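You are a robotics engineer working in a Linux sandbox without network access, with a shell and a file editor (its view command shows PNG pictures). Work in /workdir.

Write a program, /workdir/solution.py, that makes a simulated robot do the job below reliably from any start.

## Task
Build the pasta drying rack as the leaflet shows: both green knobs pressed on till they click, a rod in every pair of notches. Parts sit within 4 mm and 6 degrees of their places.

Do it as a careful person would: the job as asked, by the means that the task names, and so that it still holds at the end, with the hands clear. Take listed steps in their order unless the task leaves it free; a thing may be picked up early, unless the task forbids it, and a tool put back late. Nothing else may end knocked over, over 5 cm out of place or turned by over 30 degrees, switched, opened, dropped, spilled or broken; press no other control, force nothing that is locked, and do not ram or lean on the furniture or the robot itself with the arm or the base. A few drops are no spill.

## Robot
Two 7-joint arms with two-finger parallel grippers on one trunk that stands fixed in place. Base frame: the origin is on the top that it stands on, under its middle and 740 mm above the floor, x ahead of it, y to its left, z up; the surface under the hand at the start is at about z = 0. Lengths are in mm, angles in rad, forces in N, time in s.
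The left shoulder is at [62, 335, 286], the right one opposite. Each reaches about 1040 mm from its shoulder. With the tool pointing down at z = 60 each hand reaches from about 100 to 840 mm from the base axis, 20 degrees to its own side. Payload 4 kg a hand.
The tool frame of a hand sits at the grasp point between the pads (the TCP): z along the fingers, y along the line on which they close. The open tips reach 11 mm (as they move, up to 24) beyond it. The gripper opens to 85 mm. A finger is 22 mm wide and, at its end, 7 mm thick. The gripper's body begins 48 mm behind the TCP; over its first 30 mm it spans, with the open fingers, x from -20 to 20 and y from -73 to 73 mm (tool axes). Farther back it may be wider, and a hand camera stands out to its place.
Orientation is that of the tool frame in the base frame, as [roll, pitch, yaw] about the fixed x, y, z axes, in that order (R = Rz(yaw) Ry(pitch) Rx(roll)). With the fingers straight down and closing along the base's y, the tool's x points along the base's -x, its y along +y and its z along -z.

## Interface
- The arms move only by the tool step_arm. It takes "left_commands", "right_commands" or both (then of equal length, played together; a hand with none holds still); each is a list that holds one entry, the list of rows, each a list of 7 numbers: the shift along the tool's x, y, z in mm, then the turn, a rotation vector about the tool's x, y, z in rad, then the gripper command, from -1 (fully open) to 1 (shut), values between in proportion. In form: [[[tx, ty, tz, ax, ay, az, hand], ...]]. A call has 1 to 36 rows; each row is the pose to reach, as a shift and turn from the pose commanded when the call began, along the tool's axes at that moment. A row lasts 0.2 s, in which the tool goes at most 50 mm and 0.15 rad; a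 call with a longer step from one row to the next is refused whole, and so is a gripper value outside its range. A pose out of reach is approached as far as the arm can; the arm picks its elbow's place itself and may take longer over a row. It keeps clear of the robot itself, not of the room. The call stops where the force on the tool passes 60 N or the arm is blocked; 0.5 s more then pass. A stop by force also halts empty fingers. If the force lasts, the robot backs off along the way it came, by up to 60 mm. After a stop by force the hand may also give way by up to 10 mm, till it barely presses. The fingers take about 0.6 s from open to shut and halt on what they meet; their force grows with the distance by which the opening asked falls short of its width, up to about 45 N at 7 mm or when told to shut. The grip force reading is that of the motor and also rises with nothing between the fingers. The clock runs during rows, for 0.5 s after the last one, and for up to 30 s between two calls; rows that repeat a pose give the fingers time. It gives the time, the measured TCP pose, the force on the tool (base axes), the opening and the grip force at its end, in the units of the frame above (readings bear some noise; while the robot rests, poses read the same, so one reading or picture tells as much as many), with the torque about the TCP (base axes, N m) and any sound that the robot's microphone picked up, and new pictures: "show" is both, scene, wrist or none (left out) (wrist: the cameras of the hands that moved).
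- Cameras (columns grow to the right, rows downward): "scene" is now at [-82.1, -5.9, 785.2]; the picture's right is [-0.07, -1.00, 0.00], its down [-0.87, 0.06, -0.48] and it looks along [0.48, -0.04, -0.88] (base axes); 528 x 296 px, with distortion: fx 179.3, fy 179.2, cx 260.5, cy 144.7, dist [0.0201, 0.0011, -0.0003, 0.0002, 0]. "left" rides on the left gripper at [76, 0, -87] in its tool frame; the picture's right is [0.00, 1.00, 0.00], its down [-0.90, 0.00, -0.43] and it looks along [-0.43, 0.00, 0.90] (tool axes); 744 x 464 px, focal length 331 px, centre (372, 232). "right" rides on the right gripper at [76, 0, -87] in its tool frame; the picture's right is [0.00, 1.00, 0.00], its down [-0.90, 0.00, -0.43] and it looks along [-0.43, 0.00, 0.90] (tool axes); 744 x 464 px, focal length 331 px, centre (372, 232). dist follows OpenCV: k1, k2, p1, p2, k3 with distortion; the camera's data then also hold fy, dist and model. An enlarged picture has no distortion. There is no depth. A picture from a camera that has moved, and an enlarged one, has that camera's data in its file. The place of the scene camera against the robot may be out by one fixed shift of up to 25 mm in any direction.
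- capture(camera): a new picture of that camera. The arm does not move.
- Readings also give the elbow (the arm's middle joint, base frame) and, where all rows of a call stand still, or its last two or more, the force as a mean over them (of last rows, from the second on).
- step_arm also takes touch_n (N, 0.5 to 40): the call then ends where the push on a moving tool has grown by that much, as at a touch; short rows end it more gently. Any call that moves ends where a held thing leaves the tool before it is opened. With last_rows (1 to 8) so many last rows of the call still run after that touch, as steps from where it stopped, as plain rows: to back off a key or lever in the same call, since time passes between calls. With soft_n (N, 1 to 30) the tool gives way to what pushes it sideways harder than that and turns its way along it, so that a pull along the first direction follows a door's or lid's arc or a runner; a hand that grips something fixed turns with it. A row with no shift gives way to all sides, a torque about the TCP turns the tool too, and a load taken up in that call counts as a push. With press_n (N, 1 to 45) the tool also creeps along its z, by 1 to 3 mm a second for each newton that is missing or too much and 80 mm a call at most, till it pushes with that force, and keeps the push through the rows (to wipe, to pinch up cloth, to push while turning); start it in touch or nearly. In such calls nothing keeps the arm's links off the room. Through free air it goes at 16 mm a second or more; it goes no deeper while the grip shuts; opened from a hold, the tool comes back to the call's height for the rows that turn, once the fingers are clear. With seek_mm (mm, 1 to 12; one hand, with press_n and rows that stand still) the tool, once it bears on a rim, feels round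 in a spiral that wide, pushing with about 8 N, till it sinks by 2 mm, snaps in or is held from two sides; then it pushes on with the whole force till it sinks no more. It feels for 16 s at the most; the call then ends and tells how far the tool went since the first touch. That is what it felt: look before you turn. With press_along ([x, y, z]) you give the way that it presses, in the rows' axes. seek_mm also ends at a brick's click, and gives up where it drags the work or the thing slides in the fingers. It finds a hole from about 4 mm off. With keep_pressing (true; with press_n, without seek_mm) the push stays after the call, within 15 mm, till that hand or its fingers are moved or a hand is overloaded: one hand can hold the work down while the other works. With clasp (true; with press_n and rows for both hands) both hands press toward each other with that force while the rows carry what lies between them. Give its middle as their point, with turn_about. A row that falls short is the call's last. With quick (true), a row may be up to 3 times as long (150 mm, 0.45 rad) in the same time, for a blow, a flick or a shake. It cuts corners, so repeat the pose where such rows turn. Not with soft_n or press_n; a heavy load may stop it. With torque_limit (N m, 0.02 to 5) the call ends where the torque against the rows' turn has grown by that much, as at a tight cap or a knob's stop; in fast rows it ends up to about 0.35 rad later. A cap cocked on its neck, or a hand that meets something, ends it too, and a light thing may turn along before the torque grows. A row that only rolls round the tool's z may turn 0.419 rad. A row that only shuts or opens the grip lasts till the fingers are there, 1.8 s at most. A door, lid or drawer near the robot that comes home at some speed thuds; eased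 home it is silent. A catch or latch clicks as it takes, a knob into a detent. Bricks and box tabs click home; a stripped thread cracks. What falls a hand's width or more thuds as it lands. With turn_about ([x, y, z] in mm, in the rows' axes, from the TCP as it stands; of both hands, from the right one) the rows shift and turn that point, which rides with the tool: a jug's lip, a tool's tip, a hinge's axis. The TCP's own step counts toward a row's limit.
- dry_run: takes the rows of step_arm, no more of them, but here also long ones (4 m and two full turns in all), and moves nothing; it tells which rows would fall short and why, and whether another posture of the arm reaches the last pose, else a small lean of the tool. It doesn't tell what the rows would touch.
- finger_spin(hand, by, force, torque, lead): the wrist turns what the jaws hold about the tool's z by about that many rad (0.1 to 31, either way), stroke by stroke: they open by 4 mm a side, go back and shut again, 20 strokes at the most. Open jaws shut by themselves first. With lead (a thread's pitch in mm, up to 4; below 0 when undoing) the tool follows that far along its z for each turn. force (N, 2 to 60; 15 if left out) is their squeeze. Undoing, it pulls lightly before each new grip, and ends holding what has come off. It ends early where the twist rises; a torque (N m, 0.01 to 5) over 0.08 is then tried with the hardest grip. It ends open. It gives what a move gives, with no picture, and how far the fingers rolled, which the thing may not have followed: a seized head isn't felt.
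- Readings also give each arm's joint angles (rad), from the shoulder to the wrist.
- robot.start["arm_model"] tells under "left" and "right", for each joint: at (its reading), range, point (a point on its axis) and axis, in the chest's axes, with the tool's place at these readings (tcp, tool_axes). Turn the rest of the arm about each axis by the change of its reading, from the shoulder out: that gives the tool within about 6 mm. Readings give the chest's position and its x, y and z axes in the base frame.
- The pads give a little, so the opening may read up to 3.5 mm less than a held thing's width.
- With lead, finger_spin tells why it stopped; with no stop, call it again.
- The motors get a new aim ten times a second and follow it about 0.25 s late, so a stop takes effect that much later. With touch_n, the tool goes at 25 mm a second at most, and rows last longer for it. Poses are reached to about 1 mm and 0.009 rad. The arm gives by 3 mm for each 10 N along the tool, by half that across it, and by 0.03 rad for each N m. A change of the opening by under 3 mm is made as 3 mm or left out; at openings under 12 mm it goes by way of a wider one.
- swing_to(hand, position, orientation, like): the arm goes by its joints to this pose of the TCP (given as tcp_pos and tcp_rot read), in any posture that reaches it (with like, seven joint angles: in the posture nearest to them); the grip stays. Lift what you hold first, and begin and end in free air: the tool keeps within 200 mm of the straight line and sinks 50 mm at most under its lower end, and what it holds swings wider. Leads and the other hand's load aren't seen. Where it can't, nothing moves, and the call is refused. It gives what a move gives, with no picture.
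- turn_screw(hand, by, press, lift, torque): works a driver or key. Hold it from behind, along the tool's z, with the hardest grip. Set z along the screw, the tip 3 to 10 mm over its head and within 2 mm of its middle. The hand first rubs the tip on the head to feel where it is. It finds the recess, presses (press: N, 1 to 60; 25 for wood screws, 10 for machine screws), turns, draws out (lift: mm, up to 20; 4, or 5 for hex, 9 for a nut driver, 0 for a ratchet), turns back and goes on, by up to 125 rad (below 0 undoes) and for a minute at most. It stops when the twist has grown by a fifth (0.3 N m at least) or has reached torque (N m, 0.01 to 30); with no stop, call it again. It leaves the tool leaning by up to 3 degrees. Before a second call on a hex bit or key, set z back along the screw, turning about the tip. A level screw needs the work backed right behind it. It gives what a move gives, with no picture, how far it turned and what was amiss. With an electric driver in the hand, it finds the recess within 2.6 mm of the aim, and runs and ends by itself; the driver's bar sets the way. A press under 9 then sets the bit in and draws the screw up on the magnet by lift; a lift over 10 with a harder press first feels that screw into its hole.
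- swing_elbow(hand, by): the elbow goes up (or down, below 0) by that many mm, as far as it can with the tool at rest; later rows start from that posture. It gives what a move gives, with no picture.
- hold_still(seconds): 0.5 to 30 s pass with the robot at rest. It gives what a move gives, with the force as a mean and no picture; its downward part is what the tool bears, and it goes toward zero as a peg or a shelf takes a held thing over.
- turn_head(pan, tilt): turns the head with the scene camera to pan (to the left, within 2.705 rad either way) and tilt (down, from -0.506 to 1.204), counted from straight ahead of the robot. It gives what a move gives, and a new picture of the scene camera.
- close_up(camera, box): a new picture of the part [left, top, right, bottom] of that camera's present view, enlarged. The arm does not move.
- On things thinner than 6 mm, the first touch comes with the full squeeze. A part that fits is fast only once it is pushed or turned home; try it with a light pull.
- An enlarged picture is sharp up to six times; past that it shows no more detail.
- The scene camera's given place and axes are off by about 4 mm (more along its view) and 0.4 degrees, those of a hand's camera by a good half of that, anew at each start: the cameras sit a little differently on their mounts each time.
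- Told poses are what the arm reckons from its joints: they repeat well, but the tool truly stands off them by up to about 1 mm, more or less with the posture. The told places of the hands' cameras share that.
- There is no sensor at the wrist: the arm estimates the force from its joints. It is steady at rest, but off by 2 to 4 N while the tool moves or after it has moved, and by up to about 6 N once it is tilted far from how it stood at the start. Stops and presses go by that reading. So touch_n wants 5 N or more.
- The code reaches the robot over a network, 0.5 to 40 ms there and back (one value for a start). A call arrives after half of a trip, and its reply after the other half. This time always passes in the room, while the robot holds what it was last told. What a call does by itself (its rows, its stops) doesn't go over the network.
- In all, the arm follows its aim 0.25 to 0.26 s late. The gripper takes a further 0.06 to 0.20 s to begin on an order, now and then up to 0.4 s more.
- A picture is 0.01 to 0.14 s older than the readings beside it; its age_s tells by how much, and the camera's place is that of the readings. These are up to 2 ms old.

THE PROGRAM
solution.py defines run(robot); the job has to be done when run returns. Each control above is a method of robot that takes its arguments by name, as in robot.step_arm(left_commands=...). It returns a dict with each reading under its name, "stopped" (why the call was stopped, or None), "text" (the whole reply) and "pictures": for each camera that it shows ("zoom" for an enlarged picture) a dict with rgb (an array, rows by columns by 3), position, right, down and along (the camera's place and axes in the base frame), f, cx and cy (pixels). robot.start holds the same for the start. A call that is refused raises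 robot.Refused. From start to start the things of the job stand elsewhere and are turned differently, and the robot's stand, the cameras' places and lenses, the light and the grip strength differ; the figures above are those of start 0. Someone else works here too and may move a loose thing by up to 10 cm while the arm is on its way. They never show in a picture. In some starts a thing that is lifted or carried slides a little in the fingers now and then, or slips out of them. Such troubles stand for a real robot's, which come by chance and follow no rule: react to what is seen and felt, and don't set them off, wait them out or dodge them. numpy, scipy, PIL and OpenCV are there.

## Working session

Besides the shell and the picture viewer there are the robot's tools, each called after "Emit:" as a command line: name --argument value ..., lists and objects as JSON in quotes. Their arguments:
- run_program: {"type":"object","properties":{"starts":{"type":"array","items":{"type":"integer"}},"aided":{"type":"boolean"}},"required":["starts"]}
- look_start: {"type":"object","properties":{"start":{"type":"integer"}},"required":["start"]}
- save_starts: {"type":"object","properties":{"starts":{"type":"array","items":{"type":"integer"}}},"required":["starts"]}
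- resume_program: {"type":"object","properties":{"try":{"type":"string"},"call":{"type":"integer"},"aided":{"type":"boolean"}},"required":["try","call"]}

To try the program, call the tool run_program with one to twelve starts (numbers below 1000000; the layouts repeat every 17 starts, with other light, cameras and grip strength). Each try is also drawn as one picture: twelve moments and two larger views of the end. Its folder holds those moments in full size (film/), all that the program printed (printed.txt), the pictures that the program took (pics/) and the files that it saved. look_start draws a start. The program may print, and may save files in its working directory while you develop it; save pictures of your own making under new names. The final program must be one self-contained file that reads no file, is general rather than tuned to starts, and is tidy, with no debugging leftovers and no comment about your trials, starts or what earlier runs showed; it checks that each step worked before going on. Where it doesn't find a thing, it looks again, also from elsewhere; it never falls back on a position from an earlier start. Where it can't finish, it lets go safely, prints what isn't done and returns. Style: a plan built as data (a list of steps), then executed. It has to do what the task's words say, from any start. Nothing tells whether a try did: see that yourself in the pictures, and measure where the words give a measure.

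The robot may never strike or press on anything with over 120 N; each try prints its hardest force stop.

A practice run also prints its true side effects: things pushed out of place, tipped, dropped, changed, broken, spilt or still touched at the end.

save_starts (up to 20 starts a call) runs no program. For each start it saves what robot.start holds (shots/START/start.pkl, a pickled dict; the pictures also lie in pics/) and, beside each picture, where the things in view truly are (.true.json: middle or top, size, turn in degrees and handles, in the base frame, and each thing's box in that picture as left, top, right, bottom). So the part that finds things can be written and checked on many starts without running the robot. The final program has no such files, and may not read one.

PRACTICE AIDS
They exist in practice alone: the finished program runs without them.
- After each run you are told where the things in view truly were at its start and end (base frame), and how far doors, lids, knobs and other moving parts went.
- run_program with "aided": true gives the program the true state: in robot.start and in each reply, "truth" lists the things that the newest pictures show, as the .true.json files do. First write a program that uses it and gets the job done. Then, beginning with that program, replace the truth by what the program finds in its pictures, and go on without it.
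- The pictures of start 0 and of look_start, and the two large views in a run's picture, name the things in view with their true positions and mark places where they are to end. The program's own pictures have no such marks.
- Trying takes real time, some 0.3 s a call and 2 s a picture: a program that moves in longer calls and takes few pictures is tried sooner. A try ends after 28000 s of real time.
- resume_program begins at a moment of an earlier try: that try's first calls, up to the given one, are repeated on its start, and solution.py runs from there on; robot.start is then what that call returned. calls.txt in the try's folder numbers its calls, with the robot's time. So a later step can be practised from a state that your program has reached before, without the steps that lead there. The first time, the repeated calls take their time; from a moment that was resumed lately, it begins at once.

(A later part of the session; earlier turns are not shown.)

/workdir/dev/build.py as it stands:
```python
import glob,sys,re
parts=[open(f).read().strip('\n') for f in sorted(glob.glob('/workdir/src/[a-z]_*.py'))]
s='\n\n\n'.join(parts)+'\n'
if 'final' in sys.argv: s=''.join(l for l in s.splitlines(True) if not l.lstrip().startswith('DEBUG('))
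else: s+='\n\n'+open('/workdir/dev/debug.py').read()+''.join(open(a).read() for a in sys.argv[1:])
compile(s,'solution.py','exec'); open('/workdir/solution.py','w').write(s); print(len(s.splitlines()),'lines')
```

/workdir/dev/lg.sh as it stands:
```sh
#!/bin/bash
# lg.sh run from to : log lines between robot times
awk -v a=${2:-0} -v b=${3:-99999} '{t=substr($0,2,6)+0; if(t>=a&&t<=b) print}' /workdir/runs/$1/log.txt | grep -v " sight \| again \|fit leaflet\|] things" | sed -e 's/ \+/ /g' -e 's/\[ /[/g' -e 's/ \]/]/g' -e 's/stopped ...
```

Emit:
run_program --starts '[98,102,103,104,105,106,107,108,109,110]'

```text
start 98: the program ran to its end; ended at 1620 s after 1043 calls; force stops 0; side effects: none; picture: runs/027_start98/film.png
truly, at the start (base frame, mm): marble rack base middle [351.0, -40.0, 26.0], turned -90.0 degrees; rack post middle [455.0, 375.0, 133.0], turned -90.0 degrees; notched arm middle [120.0, 116.0, 13.0], turned 175.0 degrees; rack post middle [455.0, 300.0, 133.0], turned -90.0 degrees; notched arm middle [304.0, 249.0, 21.0], turned 178.0 degrees; tie bar middle [383.0, 277.0, 14.0], turned -78.0 degrees; drying rod middle [182.0, -379.0, 26.0], turned 177.0 degrees; drying rod middle [222.0, -382.0, 26.0], turned 177.0 degrees; drying rod middle [262.0, -384.0, 26.0], turned 177.0 degrees; drying rod middle [302.0, -386.0, 26.0], turned 177.0 degrees; drying rod middle [342.0, -388.0, 26.0], turned 177.0 degrees; drying rod middle [382.0, -390.0, 26.0], turned 177.0 degrees; green knob middle [515.0, 429.0, 13.0], turned 164.0 degrees; green knob middle [499.0, 362.0, 21.0], turned -117.0 degrees; drying rack leaflet middle [623.0, -5.0, 133.0], turned -92.0 degrees; post board middle [350.0, 280.0, 13.0], turned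 -90.0 degrees
truly, at the end (base frame, mm): marble rack base middle [351.0, -40.0, 26.0], turned -90.0 degrees; rack post middle [351.0, -145.0, 147.0], turned 180.0 degrees; notched arm middle [350.0, 65.0, 235.0], turned 90.0 degrees; rack post middle [351.0, 65.0, 147.0], turned 180.0 degrees; notched arm middle [350.0, -145.0, 235.0], turned 90.0 degrees; tie bar middle [351.0, -40.0, 254.0], turned -90.0 degrees; drying rod middle [240.0, -40.0, 244.0], turned 0.0 degrees; drying rod middle [461.0, -41.0, 244.0], turned 0.0 degrees; drying rod middle [276.0, -41.0, 244.0], turned 0.0 degrees; drying rod middle [425.0, -41.0, 244.0], turned 0.0 degrees; drying rod middle [311.0, -41.0, 244.0], turned 0.0 degrees; drying rod middle [391.0, -41.0, 244.0], turned 180.0 degrees; green knob middle [351.0, 65.0, 274.0], turned -62.0 degrees; green knob middle [351.0, -145.0, 274.0], turned 154.0 degrees
Setback: a move fell short.
Setback: the part has slipped out.
Setback: the part has slipped out.
Setback: the part has slipped out.
Setback: the part has slipped out.
The rack is built.

start 102: the program ran to its end; ended at 1462 s after 819 calls; force stops 0; side effects: none; picture: runs/027_start102/film.png
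truly, at the start (base frame, mm): marble rack base middle [307.0, -72.0, 26.0], turned -85.0 degrees; rack post middle [436.0, 384.0, 133.0], turned -85.0 degrees; notched arm middle [204.0, 275.0, 21.0], turned -154.0 degrees; rack post middle [443.0, 310.0, 133.0], turned -85.0 degrees; notched arm middle [290.0, 276.0, 21.0], turned 5.0 degrees; tie bar middle [347.0, 281.0, 14.0], turned -85.0 degrees; drying rod middle [235.0, -394.0, 26.0], turned 180.0 degrees; drying rod middle [275.0, -394.0, 26.0], turned 180.0 degrees; drying rod middle [315.0, -394.0, 26.0], turned 180.0 degrees; drying rod middle [355.0, -394.0, 26.0], turned 180.0 degrees; drying rod middle [395.0, -394.0, 26.0], turned 180.0 degrees; drying rod middle [435.0, -394.0, 26.0], turned 180.0 degrees; green knob middle [467.0, 38.0, 13.0], turned 34.0 degrees; green knob middle [498.0, 186.0, 21.0], turned 74.0 degrees; drying rack leaflet middle [631.0, -83.0, 133.0], turned -90.0 degrees; fresh pasta sheet middle [605.0, -440.0, 28.0], its own corners [[539.0, -344.0, 26.0], [540.0, -535.0, 27.0], [669.0, -531.0, 27.0], [669.0, -347.0, 27.0]], 100% lying open
truly, at the end (base frame, mm): marble rack base middle [307.0, -72.0, 26.0], turned -85.0 degrees; rack post middle [315.0, -177.0, 147.0], turned 95.0 degrees; notched arm middle [298.0, 32.0, 235.0], turned 95.0 degrees; rack post middle [298.0, 33.0, 147.0], turned 95.0 degrees; notched arm middle [315.0, -177.0, 235.0], turned -85.0 degrees; tie bar middle [307.0, -72.0, 254.0], turned -85.0 degrees; drying rod middle [235.0, -394.0, 26.0], turned 180.0 degrees; drying rod middle [275.0, -394.0, 26.0], turned 180.0 degrees; drying rod middle [315.0, -394.0, 26.0], turned 180.0 degrees; drying rod middle [355.0, -394.0, 26.0],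 turned 180.0 degrees; drying rod middle [395.0, -394.0, 26.0], turned 180.0 degrees; drying rod middle [435.0, -394.0, 26.0], turned 180.0 degrees; green knob middle [516.0, 0.0, 11.0], turned 70.0 degrees; green knob middle [315.0, -177.0, 274.0], turned 82.0 degrees
Setback: the part has slipped out.
Setback: a move was stopped.
Setback: no knob is seen that can be taken to its seat.
Setback: no knob is seen that can be taken to its seat.
Setback: no knob is seen that can be taken to its seat.
Setback: no knob is seen that can be taken to its seat.
Setback: no knob is seen that can be taken to its seat.
Setback: no knob is seen that can be taken to its seat.
Setback: no knob is seen that can be taken to its seat.
Setback: no knob is seen that can be taken to its seat.
Not done: knob 2, rod 1, rod 2, rod 3, rod 4, rod 5, rod 6.

start 103: the program ran to its end; ended at 1332 s after 552 calls; force stops 0; side effects: dr post0 on the floor; picture: runs/027_start103/film.png
truly, at the start (base frame, mm): marble rack base middle [345.0, -185.0, 26.0], turned -141.0 degrees; rack post middle [467.0, 224.0, 133.0], turned -89.0 degrees; notched arm middle [248.0, 127.0, 21.0], turned 1.0 degrees; rack post middle [468.0, 149.0, 133.0], turned -89.0 degrees; notched arm middle [313.0, 128.0, 21.0], turned 1.0 degrees; tie bar middle [370.0, 129.0, 14.0], turned -89.0 degrees; drying rod middle [183.0, -491.0, 26.0], turned 163.0 degrees; drying rod middle [221.0, -503.0, 26.0], turned 163.0 degrees; drying rod middle [259.0, -515.0, 26.0], turned 163.0 degrees; drying rod middle [298.0, -526.0, 26.0], turned 163.0 degrees; drying rod middle [336.0, -538.0, 26.0], turned 163.0 degrees; drying rod middle [374.0, -550.0, 26.0], turned 163.0 degrees; green knob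 middle [122.0, 36.0, 13.0], turned 58.0 degrees; green knob middle [410.0, 13.0, 21.0], turned 5.0 degrees; drying rack leaflet middle [630.0, -180.0, 133.0], turned -90.0 degrees; fresh pasta sheet middle [605.0, -540.0, 28.0], its own corners [[539.0, -445.0, 26.0], [539.0, -635.0, 27.0], [669.0, -632.0, 27.0], [669.0, -448.0, 27.0]], 100% lying open
truly, at the end (base frame, mm): marble rack base middle [345.0, -185.0, 26.0], turned -141.0 degrees; notched arm middle [248.0, 127.0, 21.0], turned 1.0 degrees; rack post middle [515.0, -142.0, 12.0], turned 1.0 degrees; notched arm middle [313.0, 128.0, 21.0], turned 1.0 degrees; tie bar middle [370.0, 129.0, 14.0], turned -89.0 degrees; drying rod middle [183.0, -491.0, 26.0], turned 163.0 degrees; drying rod middle [221.0, -503.0, 26.0], turned 163.0 degrees; drying rod middle [259.0, -515.0, 26.0], turned 163.0 degrees; drying rod middle [298.0, -526.0, 26.0], turned 163.0 degrees; drying rod middle [336.0, -538.0, 26.0], turned 163.0 degrees; drying rod middle [374.0, -550.0, 26.0], turned 163.0 degrees; green knob middle [122.0, 36.0, 13.0], turned 58.0 degrees; green knob middle [403.0, 15.0, 21.0], turned 5.0 degrees
Setback: the part has slipped out.
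Setback: a move fell short.
Setback: the part has slipped out.
Setback: no post is seen that can be taken to its seat.
Setback: the post isn't where it was.
Setback: no post is seen that can be taken to its seat.
Setback: no post is seen that can be taken to its seat.
Setback: no post is seen that can be taken to its seat.
Not done: post 1, post 2, arm 1, arm 2, tie bar, knob 1, knob 2, rod 1, rod 2, rod 3, rod 4, rod 5, rod 6.

start 104: the program ran to its end; ended at 1416 s after 764 calls; force stops 0; side effects: none; picture: runs/027_start104/film.png
truly, at the start (base frame, mm): marble rack base middle [323.0, 21.0, 26.0], turned -83.0 degrees; rack post middle [448.0, 432.0, 133.0], turned -90.0 degrees; notched arm middle [228.0, 338.0, 21.0], turned 0.0 degrees; rack post middle [448.0, 357.0, 133.0], turned -90.0 degrees; notched arm middle [293.0, 338.0, 21.0], turned 0.0 degrees; tie bar middle [389.0, 374.0, 14.0], turned -98.0 degrees; drying rod middle [169.0, -297.0, 26.0], turned 175.0 degrees; drying rod middle [208.0, -301.0, 26.0], turned 175.0 degrees; drying rod middle [248.0, -305.0, 26.0], turned 175.0 degrees; drying rod middle [288.0, -308.0, 26.0], turned 175.0 degrees; drying rod middle [328.0, -312.0, 26.0], turned 175.0 degrees; drying rod middle [368.0, -315.0, 26.0], turned 175.0 degrees; green knob middle [442.0, -86.0, 13.0], turned -157.0 degrees; green knob middle [489.0, 284.0, 21.0], turned 164.0 degrees; fresh pasta sheet middle [605.0, -340.0, 28.0], its own corners [[539.0, -244.0, 26.0], [539.0, -435.0, 27.0], [669.0, -431.0, 27.0], [669.0, -247.0, 27.0]], 100% lying open; pasta board middle [605.0, -340.0, 14.0], turned -90.0 degrees
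truly, at the end (base frame, mm): marble rack base middle [323.0, 21.0, 26.0], turned -83.0 degrees; rack post middle [311.0, 125.0, 147.0], turned 7.0 degrees; notched arm middle [336.0, -83.0, 235.0], turned -83.0 degrees; rack post middle [336.0, -83.0, 147.0], turned -173.0 degrees; notched arm middle [311.0, 126.0, 235.0], turned -83.0 degrees; tie bar middle [324.0, 21.0, 254.0], turned -83.0 degrees; drying rod middle [169.0, -297.0, 26.0], turned 175.0 degrees; drying rod middle [208.0, -301.0, 26.0], turned 175.0 degrees; drying rod middle [248.0, -305.0, 26.0], turned 175.0 degrees; drying rod middle [288.0, -308.0, 26.0], turned 175.0 degrees; drying rod middle [328.0, -312.0, 26.0], turned 175.0 degrees; drying rod middle [368.0, -315.0, 26.0], turned 175.0 degrees; green knob middle [334.0, 82.0, 35.0], turned 113.0 degrees; green knob middle [336.0, -84.0, 274.0], turned 109.0 degrees
Setback: the part has slipped out.
Setback: the part has slipped out.
Setback: no knob is seen that can be taken to its seat.
Setback: no knob is seen that can be taken to its seat.
Setback: the knob wasn't caught.
Setback: no knob is seen that can be taken to its seat.
Setback: no knob is seen that can be taken to its seat.
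Setback: no knob is seen that can be taken to its seat.
Setback: no knob is seen that can be taken to its seat.
Not done: knob 2, rod 1, rod 2, rod 3, rod 4, rod 5, rod 6.

start 105: the program ran to its end; ended at 1307 s after 847 calls; force stops 0; side effects: none; picture: runs/027_start105/film.png
truly, at the start (base frame, mm): marble rack base middle [347.0, 41.0, 26.0], turned -158.0 degrees; rack post middle [465.0, 486.0, 133.0], turned -90.0 degrees; notched arm middle [204.0, 473.0, 20.0], turned -30.0 degrees; rack post middle [465.0, 411.0, 133.0], turned -90.0 degrees; notched arm middle [310.0, 392.0, 21.0], turned 0.0 degrees; tie bar middle [367.0, 391.0, 14.0], turned -90.0 degrees; drying rod middle [182.0, -306.0, 26.0], turned -165.0 degrees; drying rod middle [220.0, -295.0, 26.0], turned -165.0 degrees; drying rod middle [259.0, -285.0, 26.0], turned -165.0 degrees; drying rod middle [298.0, -275.0, 26.0], turned -165.0 degrees; drying rod middle [336.0, -265.0, 26.0], turned -165.0 degrees; drying rod middle [375.0, -255.0, 26.0], turned -165.0 degrees; green knob middle [330.0, 214.0, 13.0], turned 172.0 degrees; green knob middle [257.0, 211.0, 13.0], turned 85.0 degrees; fresh pasta sheet middle [605.0, -290.0, 28.0], its own corners [[539.0, -194.0, 26.0], [539.0, -385.0, 27.0], [669.0, -381.0, 27.0], [669.0, -197.0, 27.0]], 100% lying open; rod board middle [302.0, -274.0, 13.0], turned -75.0 degrees
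truly, at the end (base frame, mm): marble rack base middle [347.0, 41.0, 26.0], turned -158.0 degrees; rack post middle [444.0, 80.0, 147.0], turned -158.0 degrees; notched arm middle [444.0, 81.0, 235.0], turned 22.0 degrees; rack post middle [250.0, 0.0, 147.0], turned -158.0 degrees; notched arm middle [250.0, 0.0, 235.0], turned 22.0 degrees; tie bar middle [347.0, 41.0, 254.0], turned -158.0 degrees; drying rod middle [305.0, 142.0, 244.0], turned -68.0 degrees; drying rod middle [388.0, -61.0, 244.0], turned 113.0 degrees; drying rod middle [319.0, 110.0, 244.0], turned -67.0 degrees; drying rod middle [375.0, -29.0, 244.0], turned -67.0 degrees; drying rod middle [330.0, 77.0, 244.0], turned -67.0 degrees; drying rod middle [361.0, 3.0, 244.0], turned -67.0 degrees; green knob middle [250.0, 0.0, 274.0], turned 154.0 degrees; green knob middle [444.0, 80.0, 274.0], turned -70.0 degrees
Setback: the part has slipped out.
Setback: the part has slipped out.
Setback: the part has slipped out.
The rack is built.

start 106: the program ran to its end; ended at 2207 s after 1249 calls; force stops 0; side effects: none; picture: runs/027_start106/film.png
truly, at the start (base frame, mm): marble rack base middle [345.0, -35.0, 26.0], turned -101.0 degrees; rack post middle [465.0, 369.0, 133.0], turned -94.0 degrees; notched arm middle [199.0, 294.0, 20.0], turned 149.0 degrees; rack post middle [460.0, 294.0, 133.0], turned -94.0 degrees; notched arm middle [304.0, 284.0, 21.0], turned -4.0 degrees; tie bar middle [380.0, 326.0, 14.0], turned 77.0 degrees; drying rod middle [195.0, -342.0, 26.0], turned 167.0 degrees; drying rod middle [234.0, -351.0, 26.0], turned 167.0 degrees; drying rod middle [273.0, -361.0, 26.0], turned 167.0 degrees; drying rod middle [312.0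, -370.0, 26.0], turned 167.0 degrees; drying rod middle [351.0, -379.0, 26.0], turned 167.0 degrees; drying rod middle [390.0, -388.0, 26.0], turned 167.0 degrees; green knob middle [384.0, 152.0, 21.0], turned 63.0 degrees; green knob middle [485.0, -141.0, 13.0], turned 0.0 degrees; drying rack leaflet middle [626.0, -25.0, 133.0], turned -90.0 degrees; fresh pasta sheet middle [605.0, -390.0, 28.0], its own corners [[539.0, -294.0, 26.0], [539.0, -485.0, 27.0], [669.0, -481.0, 27.0], [669.0, -297.0, 27.0]], 100% lying open
truly, at the end (base frame, mm): marble rack base middle [345.0, -35.0, 26.0], turned -101.0 degrees; rack post middle [365.0, 68.0, 147.0], turned -101.0 degrees; notched arm middle [365.0, 67.0, 235.0], turned -101.0 degrees; rack post middle [325.0, -138.0, 147.0], turned -101.0 degrees; notched arm middle [326.0, -138.0, 235.0], turned -101.0 degrees; tie bar middle [345.0, -35.0, 254.0], turned 79.0 degrees; drying rod middle [419.0, -51.0, 244.0], turned -11.0 degrees; drying rod middle [271.0, -22.0, 244.0], turned 169.0 degrees; drying rod middle [402.0, 490.0, 6.0], turned 90.0 degrees; drying rod middle [453.0, -57.0, 244.0], turned -11.0 degrees; drying rod middle [305.0, -29.0, 244.0], turned 169.0 degrees; drying rod middle [384.0, -45.0, 244.0], turned -11.0 degrees; green knob middle [326.0, -138.0, 274.0], turned 36.0 degrees; green knob middle [365.0, 68.0, 274.0], turned -20.0 degrees
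Setback: the part has slipped out.
Setback: the part has slipped out.
Setback: the part has slipped out.
Setback: the part has slipped out.
Setback: the rod isn't where it was.
Setback: the rod isn't where it was.
Setback: no rod is seen that can be taken to its seat.
Setback: no rod is seen that can be taken to its seat.
Setback: the rod isn't where it was.
Not done: rod 6.

start 107: the program ran to its end; ended at 2180 s after 1305 calls; force stops 0; side effects: none; picture: runs/027_start107/film.png
truly, at the start (base frame, mm): marble rack base middle [313.0, 39.0, 26.0], turned -146.0 degrees; rack post middle [463.0, 423.0, 133.0], turned -92.0 degrees; notched arm middle [240.0, 333.0, 21.0], turned -2.0 degrees; rack post middle [461.0, 348.0, 133.0], turned -92.0 degrees; notched arm middle [305.0, 332.0, 21.0], turned -2.0 degrees; tie bar middle [400.0, 348.0, 14.0], turned 98.0 degrees; drying rod middle [184.0, -343.0, 26.0], turned -163.0 degrees; drying rod middle [223.0, -331.0, 26.0], turned -163.0 degrees; drying rod middle [261.0, -319.0, 26.0], turned -163.0 degrees; drying rod middle [299.0, -308.0, 26.0], turned -163.0 degrees; drying rod middle [337.0, -296.0, 26.0], turned -163.0 degrees; drying rod middle [376.0, -284.0, 26.0], turned -163.0 degrees; green knob middle [485.0, 223.0, 21.0], turned 39.0 degrees; green knob middle [492.0, 114.0, 13.0], turned 168.0 degrees; fresh pasta sheet middle [605.0, -340.0, 28.0], its own corners [[539.0, -244.0, 26.0], [539.0, -435.0, 27.0], [669.0, -431.0, 27.0], [669.0, -247.0, 27.0]], 100% lying open; pasta board middle [605.0, -340.0, 14.0], turned -90.0 degrees
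truly, at the end (base frame, mm): marble rack base middle [313.0, 39.0, 26.0], turned -146.0 degrees; rack post middle [400.0, 97.0, 147.0], turned -146.0 degrees; notched arm middle [226.0, -20.0, 235.0], turned 34.0 degrees; rack post middle [226.0, -20.0, 147.0], turned -146.0 degrees; notched arm middle [401.0, 97.0, 235.0], turned -146.0 degrees; tie bar middle [313.0, 39.0, 254.0], turned 34.0 degrees; drying rod middle [375.0, -53.0, 244.0], turned -56.0 degrees; drying rod middle [272.0, 101.0, 244.0], turned -56.0 degrees; drying rod middle [292.0, 72.0, 244.0], turned 124.0 degrees; drying rod middle [355.0, -24.0, 244.0], turned -56.0 degrees; drying rod middle [335.0, 5.0, 244.0], turned -56.0 degrees; drying rod middle [66.0, -230.0, 6.0], turned -73.0 degrees; green knob middle [226.0, -20.0, 274.0], turned 156.0 degrees; rod board middle [306.0, -309.0, 13.0], turned -73.0 degrees
Setback: the part has slipped out.
solution.py:2166: UserWarning: Gimbal lock detected. Setting third angle to zero since it is not possible to uniquely determine all angles.
  DEBUG('setdown', hand, place)
Setback: the bar wasn't caught.
Setback: the part has slipped out.
Setback: the part has slipped out.
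Setback: the part has slipped out.
Setback: the part has slipped out.
Setback: the rod wasn't caught.
Setback: the rod wasn't caught.
Setback: the rod wasn't caught.
Setback: the rod wasn't caught.
Setback: the rod wasn't caught.
Setback: the rod wasn't caught.
cut off

start 108: the program ran to its end; ended at 1291 s after 827 calls; force stops 0; side effects: none; picture: runs/027_start108/film.png
truly, at the start (base frame, mm): marble rack base middle [326.0, 45.0, 26.0], turned 171.0 degrees; rack post middle [466.0, 445.0, 133.0], turned -88.0 degrees; notched arm middle [249.0, 343.0, 21.0], turned 2.0 degrees; rack post middle [468.0, 370.0, 133.0], turned -88.0 degrees; notched arm middle [314.0, 345.0, 21.0], turned 2.0 degrees; tie bar middle [371.0, 347.0, 14.0], turned -88.0 degrees; drying rod middle [210.0, -284.0, 26.0], turned 172.0 degrees; drying rod middle [250.0, -289.0, 26.0], turned 172.0 degrees; drying rod middle [289.0, -295.0, 26.0], turned 172.0 degrees; drying rod middle [329.0, -300.0, 26.0], turned 172.0 degrees; drying rod middle [368.0, -305.0, 26.0], turned 172.0 degrees; drying rod middle [408.0, -311.0, 26.0], turned 172.0 degrees; green knob middle [56.0, 87.0, 13.0], turned -38.0 degrees; green knob middle [409.0, 487.0, 21.0], turned 111.0 degrees; drying rack leaflet middle [630.0, 20.0, 133.0], turned -90.0 degrees; rod board middle [333.0, -301.0, 13.0], turned -98.0 degrees
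truly, at the end (base frame, mm): marble rack base middle [326.0, 45.0, 26.0], turned 171.0 degrees; rack post middle [223.0, 62.0, 147.0], turned 171.0 degrees; notched arm middle [430.0, 29.0, 235.0], turned -9.0 degrees; rack post middle [430.0, 29.0, 147.0], turned -99.0 degrees; notched arm middle [223.0, 62.0, 235.0], turned -9.0 degrees; tie bar middle [326.0, 46.0, 254.0], turned 171.0 degrees; drying rod middle [309.0, -63.0, 244.0], turned -99.0 degrees; drying rod middle [344.0, 154.0, 244.0], turned 81.0 degrees; drying rod middle [315.0, -28.0, 244.0], turned -99.0 degrees; drying rod middle [338.0, 120.0, 244.0], turned 81.0 degrees; drying rod middle [332.0, 85.0, 244.0], turned -99.0 degrees; drying rod middle [320.0, 6.0, 244.0], turned 81.0 degrees; green knob middle [430.0, 29.0, 274.0], turned -63.0 degrees; green knob middle [223.0, 62.0, 274.0], turned -66.0 degrees
Setback: the part has slipped out.
Setback: the part has slipped out.
Setback: the part has slipped out.
The rack is built.

start 109: the program ran to its end; ended at 1221 s after 792 calls; force stops 0; side effects: none; picture: runs/027_start109/film.png
truly, at the start (base frame, mm): marble rack base middle [306.0, 28.0, 26.0], turned 178.0 degrees; rack post middle [425.0, 442.0, 133.0], turned -88.0 degrees; notched arm middle [208.0, 340.0, 21.0], turned 2.0 degrees; rack post middle [428.0, 367.0, 133.0], turned -88.0 degrees; notched arm middle [310.0, 377.0, 21.0], turned 1.0 degrees; tie bar middle [366.0, 339.0, 14.0], turned 95.0 degrees; drying rod middle [197.0, -292.0, 26.0], turned 161.0 degrees; drying rod middle [235.0, -305.0, 26.0], turned 161.0 degrees; drying rod middle [273.0, -318.0, 26.0], turned 161.0 degrees; drying rod middle [310.0, -331.0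, 26.0], turned 161.0 degrees; drying rod middle [348.0, -344.0, 26.0], turned 161.0 degrees; drying rod middle [386.0, -357.0, 26.0], turned 161.0 degrees; green knob middle [425.0, 157.0, 13.0], turned 136.0 degrees; green knob middle [525.0, 295.0, 13.0], turned 41.0 degrees; drying rack leaflet middle [630.0, 20.0, 133.0], turned -90.0 degrees; rod board middle [314.0, -333.0, 13.0], turned -109.0 degrees
truly, at the end (base frame, mm): marble rack base middle [306.0, 28.0, 26.0], turned 178.0 degrees; rack post middle [201.0, 31.0, 147.0], turned 178.0 degrees; notched arm middle [411.0, 25.0, 235.0], turned -2.0 degrees; rack post middle [411.0, 25.0, 147.0], turned -92.0 degrees; notched arm middle [201.0, 32.0, 235.0], turned -2.0 degrees; tie bar middle [306.0, 28.0, 254.0], turned -2.0 degrees; drying rod middle [307.0, 68.0, 244.0], turned 88.0 degrees; drying rod middle [304.0, -47.0, 244.0], turned -92.0 degrees; drying rod middle [304.0, -82.0, 244.0], turned 88.0 degrees; drying rod middle [310.0, 138.0, 244.0], turned 88.0 degrees; drying rod middle [308.0, 103.0, 244.0], turned -92.0 degrees; drying rod middle [305.0, -11.0, 244.0], turned -92.0 degrees; green knob middle [201.0, 31.0, 274.0], turned 54.0 degrees; green knob middle [411.0, 25.0, 274.0], turned 127.0 degrees
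Setback: the part has slipped out.
Setback: the part has slipped out.
Setback: the part has slipped out.
The rack is built.

start 110: the program ran to its end; ended at 1054 s after 716 calls; force stops 0; side effects: none; picture: runs/027_start110/film.png
truly, at the start (base frame, mm): marble rack base middle [351.0, -9.0, 26.0], turned 12.0 degrees; rack post middle [444.0, 459.0, 133.0], turned -85.0 degrees; notched arm middle [405.0, 483.0, 21.0], turned 0.0 degrees; rack post middle [450.0, 384.0, 133.0], turned -85.0 degrees; notched arm middle [297.0, 352.0, 21.0], turned 5.0 degrees; tie bar middle [354.0, 357.0, 14.0], turned -85.0 degrees; drying rod middle [180.0, -286.0, 26.0], turned -176.0 degrees; drying rod middle [219.0, -283.0, 26.0], turned -176.0 degrees; drying rod middle [259.0, -280.0, 26.0], turned -176.0 degrees; drying rod middle [299.0, -278.0, 26.0], turned -176.0 degrees; drying rod middle [339.0, -275.0, 26.0], turned -176.0 degrees; drying rod middle [379.0, -272.0, 26.0], turned -176.0 degrees; green knob middle [297.0, 141.0, 13.0], turned 90.0 degrees; green knob middle [349.0, 149.0, 13.0], turned 68.0 degrees; drying rack leaflet middle [630.0, 20.0, 133.0], turned -90.0 degrees; post board middle [347.0, 356.0, 13.0], turned -85.0 degrees
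truly, at the end (base frame, mm): marble rack base middle [351.0, -9.0, 26.0], turned 12.0 degrees; rack post middle [453.0, 13.0, 147.0], turned -168.0 degrees; notched arm middle [454.0, 13.0, 235.0], turned 12.0 degrees; rack post middle [248.0, -31.0, 147.0], turned -168.0 degrees; notched arm middle [248.0, -31.0, 235.0], turned 12.0 degrees; tie bar middle [351.0, -9.0, 254.0], turned -168.0 degrees; drying rod middle [329.0, 98.0, 244.0], turned 102.0 degrees; drying rod middle [374.0, -116.0, 244.0], turned -78.0 degrees; drying rod middle [336.0, 64.0, 244.0], turned 102.0 degrees; drying rod middle [366.0, -83.0, 244.0], turned 102.0 degrees; drying rod middle [342.0, 30.0, 244.0], turned -78.0 degrees; drying rod middle [359.0, -48.0, 244.0], turned -78.0 degrees; green knob middle [453.0, 13.0, 274.0], turned 57.0 degrees; green knob middle [248.0, -31.0, 274.0], turned 43.0 degrees
Setback: the part has slipped out.
Setback: the part has slipped out.
The rack is built.
```

```bash
cd /workdir; python3 dev/build.py; for s in 102 103 104 106 107; do echo == $s; grep -n "TROUBLE\|DROPPED" runs/027_start$s/log.txt | cut -c1-150; done; bash dev/lg.sh 027_start107 1500 1900 260 | grep -v "route\|inspect " | head -50
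```

```text
2338 lines
== 102
28:[ 169.6] DROPPED post 1 [441.4  42.7 287.8] rpy[176.7  -1.  -82.6]
29:[ 171.3] TROUBLE Trouble('the part has slipped out') ['_carry_out:2351', 'carry_out:2202', '_insert2:2355', 'insert:2122', 'sight:2098', 'travel:14
75:[ 347.4] DROPPED post 2 [298.4  32.7 273.3] rpy[179.8   0.2   5.2]
76:[ 348.9] TROUBLE Trouble('a move was stopped') ['_carry_out:2351', 'carry_out:2202', '_insert2:2355', 'insert:2122', 'sight:2098', 'travel:1417']
157:[ 662.8] TROUBLE Trouble('no knob is seen that can be taken to its seat') ['_carry_out:2351', 'carry_out:2193', 'approach:2023', 'choose:1968']
182:[ 735.5] TROUBLE Trouble('no knob is seen that can be taken to its seat') ['_carry_out:2351', 'carry_out:2193', 'approach:2023', 'choose:1968']
208:[ 836.6] TROUBLE Trouble('no knob is seen that can be taken to its seat') ['_carry_out:2351', 'carry_out:2193', 'approach:2023', 'choose:1968']
233:[ 933.2] TROUBLE Trouble('no knob is seen that can be taken to its seat') ['_carry_out:2351', 'carry_out:2193', 'approach:2023', 'choose:1968']
260:[1059.0] TROUBLE Trouble('no knob is seen that can be taken to its seat') ['_carry_out:2351', 'carry_out:2193', 'approach:2023', 'choose:1968']
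285:[1133.8] TROUBLE Trouble('no knob is seen that can be taken to its seat') ['_carry_out:2351', 'carry_out:2193', 'approach:2023', 'choose:1968']
314:[1258.9] TROUBLE Trouble('no knob is seen that can be taken to its seat') ['_carry_out:2351', 'carry_out:2193', 'approach:2023', 'choose:1968']
341:[1332.9] TROUBLE Trouble('no knob is seen that can be taken to its seat') ['_carry_out:2351', 'carry_out:2193', 'approach:2023', 'choose:1968']
== 103
27:[ 170.0] DROPPED post 1 [407.1 -70.4 285.2] rpy[ 177.    -1.6 -115.8]
29:[ 171.7] TROUBLE Trouble('the part has slipped out') ['_carry_out:2351', 'carry_out:2202', '_insert2:2355', 'insert:2122', 'sight:2098', 'travel:14
55:[ 276.4] TROUBLE Trouble('a move fell short') ['_carry_out:2351', 'carry_out:2198', 'move:1106']
80:[ 348.0] TROUBLE Trouble('the part has slipped out') ['_carry_out:2351', 'carry_out:2191', 'put_away:2178', 'set_down:2168']
122:[ 486.4] TROUBLE Trouble('no post is seen that can be taken to its seat') ['_carry_out:2351', 'carry_out:2193', 'approach:2023', 'choose:1968']
147:[ 611.3] TROUBLE Trouble("the post isn't where it was") ['_carry_out:2351', 'carry_out:2193', 'approach:2024', 'examine:2017']
192:[ 749.2] TROUBLE Trouble('no post is seen that can be taken to its seat') ['_carry_out:2351', 'carry_out:2193', 'approach:2023', 'choose:1968']
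238:[ 964.3] TROUBLE Trouble('no post is seen that can be taken to its seat') ['_carry_out:2351', 'carry_out:2193', 'approach:2023', 'choose:1968']
284:[1150.3] TROUBLE Trouble('no post is seen that can be taken to its seat') ['_carry_out:2351', 'carry_out:2193', 'approach:2023', 'choose:1968']
== 104
38:[ 199.3] DROPPED post 2 [369.  202.4 294.8] rpy[ 178.4    1.9 -154.2]
39:[ 201.0] TROUBLE Trouble('the part has slipped out') ['_carry_out:2351', 'carry_out:2202', '_insert2:2355', 'insert:2122', 'sight:2098', 'travel:14
121:[ 550.6] DROPPED knob 2 [332.3 156.  345. ] rpy[-179.6   17.5  -78.6]
122:[ 552.4] TROUBLE Trouble('the part has slipped out') ['_carry_out:2351', 'carry_out:2202', '_insert2:2355', 'insert:2122', 'sight:2098', 'travel:1
147:[ 637.2] TROUBLE Trouble('no knob is seen that can be taken to its seat') ['_carry_out:2351', 'carry_out:2193', 'approach:2023', 'choose:1968']
172:[ 735.4] TROUBLE Trouble('no knob is seen that can be taken to its seat') ['_carry_out:2351', 'carry_out:2193', 'approach:2023', 'choose:1968']
200:[ 894.1] TROUBLE Trouble("the knob wasn't caught") ['_carry_out:2351', 'carry_out:2195', 'seize:2045']
226:[ 979.4] TROUBLE Trouble('no knob is seen that can be taken to its seat') ['_carry_out:2351', 'carry_out:2193', 'approach:2023', 'choose:1968']
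251:[1078.1] TROUBLE Trouble('no knob is seen that can be taken to its seat') ['_carry_out:2351', 'carry_out:2193', 'approach:2023', 'choose:1968']
278:[1208.1] TROUBLE Trouble('no knob is seen that can be taken to its seat') ['_carry_out:2351', 'carry_out:2193', 'approach:2023', 'choose:1968']
303:[1286.8] TROUBLE Trouble('no knob is seen that can be taken to its seat') ['_carry_out:2351', 'carry_out:2193', 'approach:2023', 'choose:1968']
== 106
73:[ 337.9] DROPPED tie bar [511.9 276.5 174.3] rpy[175.7  -7.9  85.3]
74:[ 339.5] TROUBLE Trouble('the part has slipped out') ['_carry_out:2351', 'carry_out:2202', '_insert2:2355', 'insert:2122', 'sight:2098', 'travel:14
196:[ 780.4] DROPPED rod 5 [ 345.  -113.   467.5] rpy[172.4  -1.1  16.1]
197:[ 782.1] TROUBLE Trouble('the part has slipped out') ['_carry_out:2351', 'carry_out:2202', '_insert2:2355', 'insert:2122', 'sight:2098', 'travel:1
235:[ 954.0] DROPPED rod 6 [248.9 -67.2 489.4] rpy[-157.1   17.7   90.9]
236:[ 955.6] TROUBLE Trouble('the part has slipped out') ['_carry_out:2351', 'carry_out:2202', '_insert2:2355', 'insert:2122', 'sight:2098', 'travel:1
264:[1082.2] TROUBLE Trouble('the part has slipped out') ['_carry_out:2351', 'carry_out:2198', 'move:1106']
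287:[1188.8] TROUBLE Trouble("the rod isn't where it was") ['_carry_out:2351', 'carry_out:2193', 'approach:2024', 'examine:2017']
327:[1368.1] TROUBLE Trouble("the rod isn't where it was") ['_carry_out:2351', 'carry_out:2193', 'approach:2024', 'examine:2017']
370:[1560.2] TROUBLE Trouble('no rod is seen that can be taken to its seat') ['_carry_out:2351', 'carry_out:2193', 'approach:2023', 'choose:1968']
409:[1747.6] TROUBLE Trouble('no rod is seen that can be taken to its seat') ['_carry_out:2351', 'carry_out:2193', 'approach:2023', 'choose:1968']
449:[1942.2] TROUBLE Trouble("the rod isn't where it was") ['_carry_out:2351', 'carry_out:2193', 'approach:2024', 'examine:2017']
== 107
59:[ 285.5] DROPPED arm 2 [359.8 109.6 404.8] rpy[159.6  16.9 130.1]
60:[ 287.1] TROUBLE Trouble('the part has slipped out') ['_carry_out:2351', 'carry_out:2202', '_insert2:2355', 'insert:2122', 'sight:2098', 'travel:14
111:[ 544.0] TROUBLE Trouble("the bar wasn't caught") ['_carry_out:2351', 'carry_out:2195', 'seize:2045']
142:[ 670.0] TROUBLE Trouble('the part has slipped out') ['_carry_out:2351', 'carry_out:2198', 'move:1106']
189:[ 846.0] DROPPED knob 1 [226.7 -18.8 331.8] rpy[179.9   0.5  33.8]
190:[ 847.7] TROUBLE Trouble('the part has slipped out') ['_carry_out:2351', 'carry_out:2202', '_insert2:2355', 'insert:2122', 'sight:2098', 'travel:1
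278:[1179.0] DROPPED rod 2 [207.4 -62.6 396.2] rpy[-179.7   -1.7   27.3]
279:[1180.7] TROUBLE Trouble('the part has slipped out') ['_carry_out:2351', 'carry_out:2202', '_insert2:2355', 'insert:2122', 'sight:2098', 'travel:1
320:[1363.4] TROUBLE Trouble('the part has slipped out') ['_carry_out:2351', 'carry_out:2202', '_insert2:2355', 'insert:2122', 'sight:2098', 'travel:1
382:[1602.7] TROUBLE Trouble("the rod wasn't caught") ['_carry_out:2351', 'carry_out:2195', 'seize:2045']
405:[1719.3] TROUBLE Trouble("the rod wasn't caught") ['_carry_out:2351', 'carry_out:2195', 'seize:2045']
428:[1831.2] TROUBLE Trouble("the rod wasn't caught") ['_carry_out:2351', 'carry_out:2195', 'seize:2045']
452:[1945.9] TROUBLE Trouble("the rod wasn't caught") ['_carry_out:2351', 'carry_out:2195', 'seize:2045']
475:[2060.0] TROUBLE Trouble("the rod wasn't caught") ['_carry_out:2351', 'carry_out:2195', 'seize:2045']
499:[2179.5] TROUBLE Trouble("the rod wasn't caught") ['_carry_out:2351', 'carry_out:2195', 'seize:2045']
[1503.0] STEP rod 4 cpu 297
[1503.0] choice left cost 7.9 thing [221. -340. 19.] grasp (-50, 0) lean 0.3 tool [233.7 -380.4 41.8] rpy[180. -19.1 -72.2] setdown False q [1.26 0.83 -0. 1.19 0. 0.79 -0.]
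[1511.5] fit examine rod [223.9 -330.7 26.8] rpy[0. 0.5 106.9] sup 0.99 fill 1.00 found 713 miss 10 len 723 #164 moved [7.4 -5.9 8.2] rpy[0. -1.4 -0.9]
[1518.3] fit held rod (1) [223.8 -330.9 28.] rpy[-0.1 0. 106.7] sup 1.00 fill 1.00 found 180 miss 0 len 180 #165 moved [-0.5 -0.2 1.2] rpy[-0. -0.7 -0.1] grip [-45.8 -0.2 6.8] rpy[-180. 17.9 -179.9]
[1526.2] fit held rod (1) [113.6 -2.9 308.4] rpy[0. 0. -146.4] sup 1.00 fill 1.00 found 352 miss 0 len 352 #166 moved [-0.3 0. -0.7] rpy[0. -0. 0.] grip [-45.8 -0.2 7.5] rpy[-180. 17.9 -179.9]
[1529.3] fit held rod (1) [271.3 102.6 284.2] rpy[0. 0.2 -146.4] sup 1.00 fill 1.00 found 351 miss 0 len 351 #167 moved [0.1 -0. -0.2] rpy[-0. 0.1 -0.] grip [-45.9 -0.2 7.7] rpy[-180. 17.8 -179.9]
[1529.3] fit mate arm [226. -19.6 222.7] rpy[0.1 0.1 124.2] sup 0.99 fill 0.97 found 875 miss 20 len 538 #168 moved [-0.3 0.2 0.1] rpy[-0.2 -0. -0.]
[1529.3] fit mate arm [401.1 97.9 222.3] rpy[0.1 0.1 123.8] sup 0.98 fill 0.91 found 1183 miss 104 len 541 #169 moved [-0.3 -0. -0.4] rpy[0. -0.1 -0.]
[1533.1] insert rod 4 short 2.2 rel [-0.3 -1.1 2.2] rpy[0.1 0.1 -0.3] F [0.5 0.9 3.]
[1537.7] STEP rod 5 cpu 301
[1537.7] choice left cost 9.1 thing [64. -221. 8.] grasp (-50, 0) lean 0 tool [112. -207.6 27.] rpy[-180. 0.8 15.5] setdown False q [1.48 0.61 -0. 1.61 -0.02 0.92 -1.74]
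[1546.3] fit examine rod [65.1 -221. 7.6] rpy[0. -0.1 14.9] sup 0.85 fill 1.00 found 675 miss 121 len 796 #171 moved [1.6 -0.3 -0.3] rpy[0. -0.9 -0.7]
[1546.3] choice left cost 9.2 thing [181. -348. 19.] grasp (-70, 0) lean 0 tool [172.2 -278.7 40.6] rpy[-151.3 -3.4 105.2] setdown False q [1.19 1.1 0.5 0.86 -0.87 1.58 -2.59]
[1555.3] fit examine rod [185. -342.3 26.] rpy[0.1 -0.3 106.7] sup 0.96 fill 1.00 found 670 miss 27 len 696 #172 moved [4.5 -5.2 6.6] rpy[0.1 3.1 1.6]
[1562.4] fit held rod (1) [185.3 -341.9 26.9] rpy[-28.7 0.3 -73.3] sup 1.00 fill 1.00 found 149 miss 0 len 149 #173 moved [-0.2 -0. 0.9] rpy[0. -0.1 -0.] grip [-71.6 -0. 18.8] rpy[-180. 0.1 -180.]
[1570.5] fit held rod (1) [217.2 -157.3 309.3] rpy[-0.2 -0.2 -146.2] sup 0.99 fill 1.00 found 313 miss 2 len 316 #174 moved [0.1 -0. -0.3] rpy[-0. -0.1 -0.] grip [-71.8 -0.1 19.1] rpy[180. 0.3 -180.]
[1573.5] fit held rod (1) [374.6 -50.9 284.1] rpy[-0. 0.5 -146.3] sup 0.99 fill 1.00 found 307 miss 5 len 312 #175 moved [-0.1 -0.1 -0.6] rpy[-0. 0.3 -0.] grip [-71.7 -0.1 19.7] rpy[180. -0.1 -180.]
[1573.5] fit mate arm [226.1 -19.7 222.5] rpy[0.5 0.2 124.] sup 1.00 fill 0.95 found 930 miss 37 len 472 #176 moved [-0.1 -0.1 -0.1] rpy[0.4 0.1 -0.2]
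[1573.5] fit mate arm [401. 98. 222.7] rpy[0.3 0.2 123.8] sup 0.99 fill 0.94 found 858 miss 26 len 435 #177 moved [0.2 0.1 0.4] rpy[0.2 0.1 -0.]
[1579.0] insert rod 5 short 1.6 rel [0.1 0.6 1.6] rpy[-0. 0.5 -0.3] F [0.4 0.3 2.1]
[1583.5] STEP rod 6 cpu 306
[1583.5] choice left cost 7.0 thing [65. -221. 8.] grasp (-70, 0) lean 0 tool [132.7 -203. 27.5] rpy[-180. -0.1 14.9] setdown False q [1.45 0.6 -0. 1.62 0. 0.92 -1.71]
[1591.8] fit examine rod [65.1 -221.3 7.1] rpy[-0. 0.6 14.8] sup 0.82 fill 1.00 found 580 miss 132 len 712 #179 moved [-0.1 -0.3 -0.4] rpy[-0. 0.8 -0.]
[1597.4] reply left [132.3 -202.5 32.4] rpy[179.4 0.6 14.6] w 25.1 F [-0.1 0.3 0.6] ["touch
[1602.7] TROUBLE Trouble("the rod wasn't caught") ['_carry_out:2351', 'carry_out:2195', 'seize:2045']
[1680.6] STEP rod 6 cpu 328
[1680.6] choice left cost 7.4 thing [64. -222. 6.] grasp (-70, 0) lean 0 tool [130.8 -201.6 25.3] rpy[180. 0.5 16.6] setdown False q [1.44 0.6 -0. 1.63 -0.01 0.91 -1.73]
[1708.2] fit examine rod [64.8 -220.5 7.8] rpy[-0. 0.4 16.2] sup 0.84 fill 1.00 found 608 miss 117 len 725 #193 moved [1.5 0.7 1.6] rpy[0. -0.2 -0.4]
[1719.3] TROUBLE Trouble("the rod wasn't caught") ['_carry_out:2351', 'carry_out:2195', 'seize:2045']
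[1793.6] STEP rod 6 cpu 349
[1793.6] choice left cost 8.0 thing [62. -216. 9.] grasp (-70, 0) lean 0 tool [129.2 -196.7 28.5] rpy[180. 0. 16.3] setdown False q [1.45 0.59 -0. 1.64 -0. 0.91 -1.74]
[1820.3] fit examine rod [63.5 -216.1 11.9] rpy[0. 0.2 16.5] sup 0.84 fill 1.00 found 603 miss 108 len 711 #207 moved [1.5 -0.2 3.1] rpy[0. 0.2 0.2]
[1831.2] TROUBLE Trouble("the rod wasn't caught") ['_carry_out:2351', 'carry_out:2195', 'seize:2045']
```

```bash
cd /workdir && ls && ls runs | tail -15 && wc -l src/*.py
```

```text
dev
pics
runs
shots
solution.py
src
src_bak_021
src_bak_023
src_bak_026
start0
026_start95
026_start96
026_start97
026_start98
026_start99
027_start102
027_start103
027_start104
027_start105
027_start106
027_start107
027_start108
027_start109
027_start110
027_start98
    95 src/a_geometry.py
   235 src/b_shapes.py
    94 src/c_kinematics.py
   330 src/d_vision.py
   242 src/e_search.py
   150 src/f_hand.py
   290 src/g_motion.py
   180 src/h_plan.py
   173 src/i_workshop.py
   429 src/j_builder.py
    39 src/z_run.py
  2257 total
```

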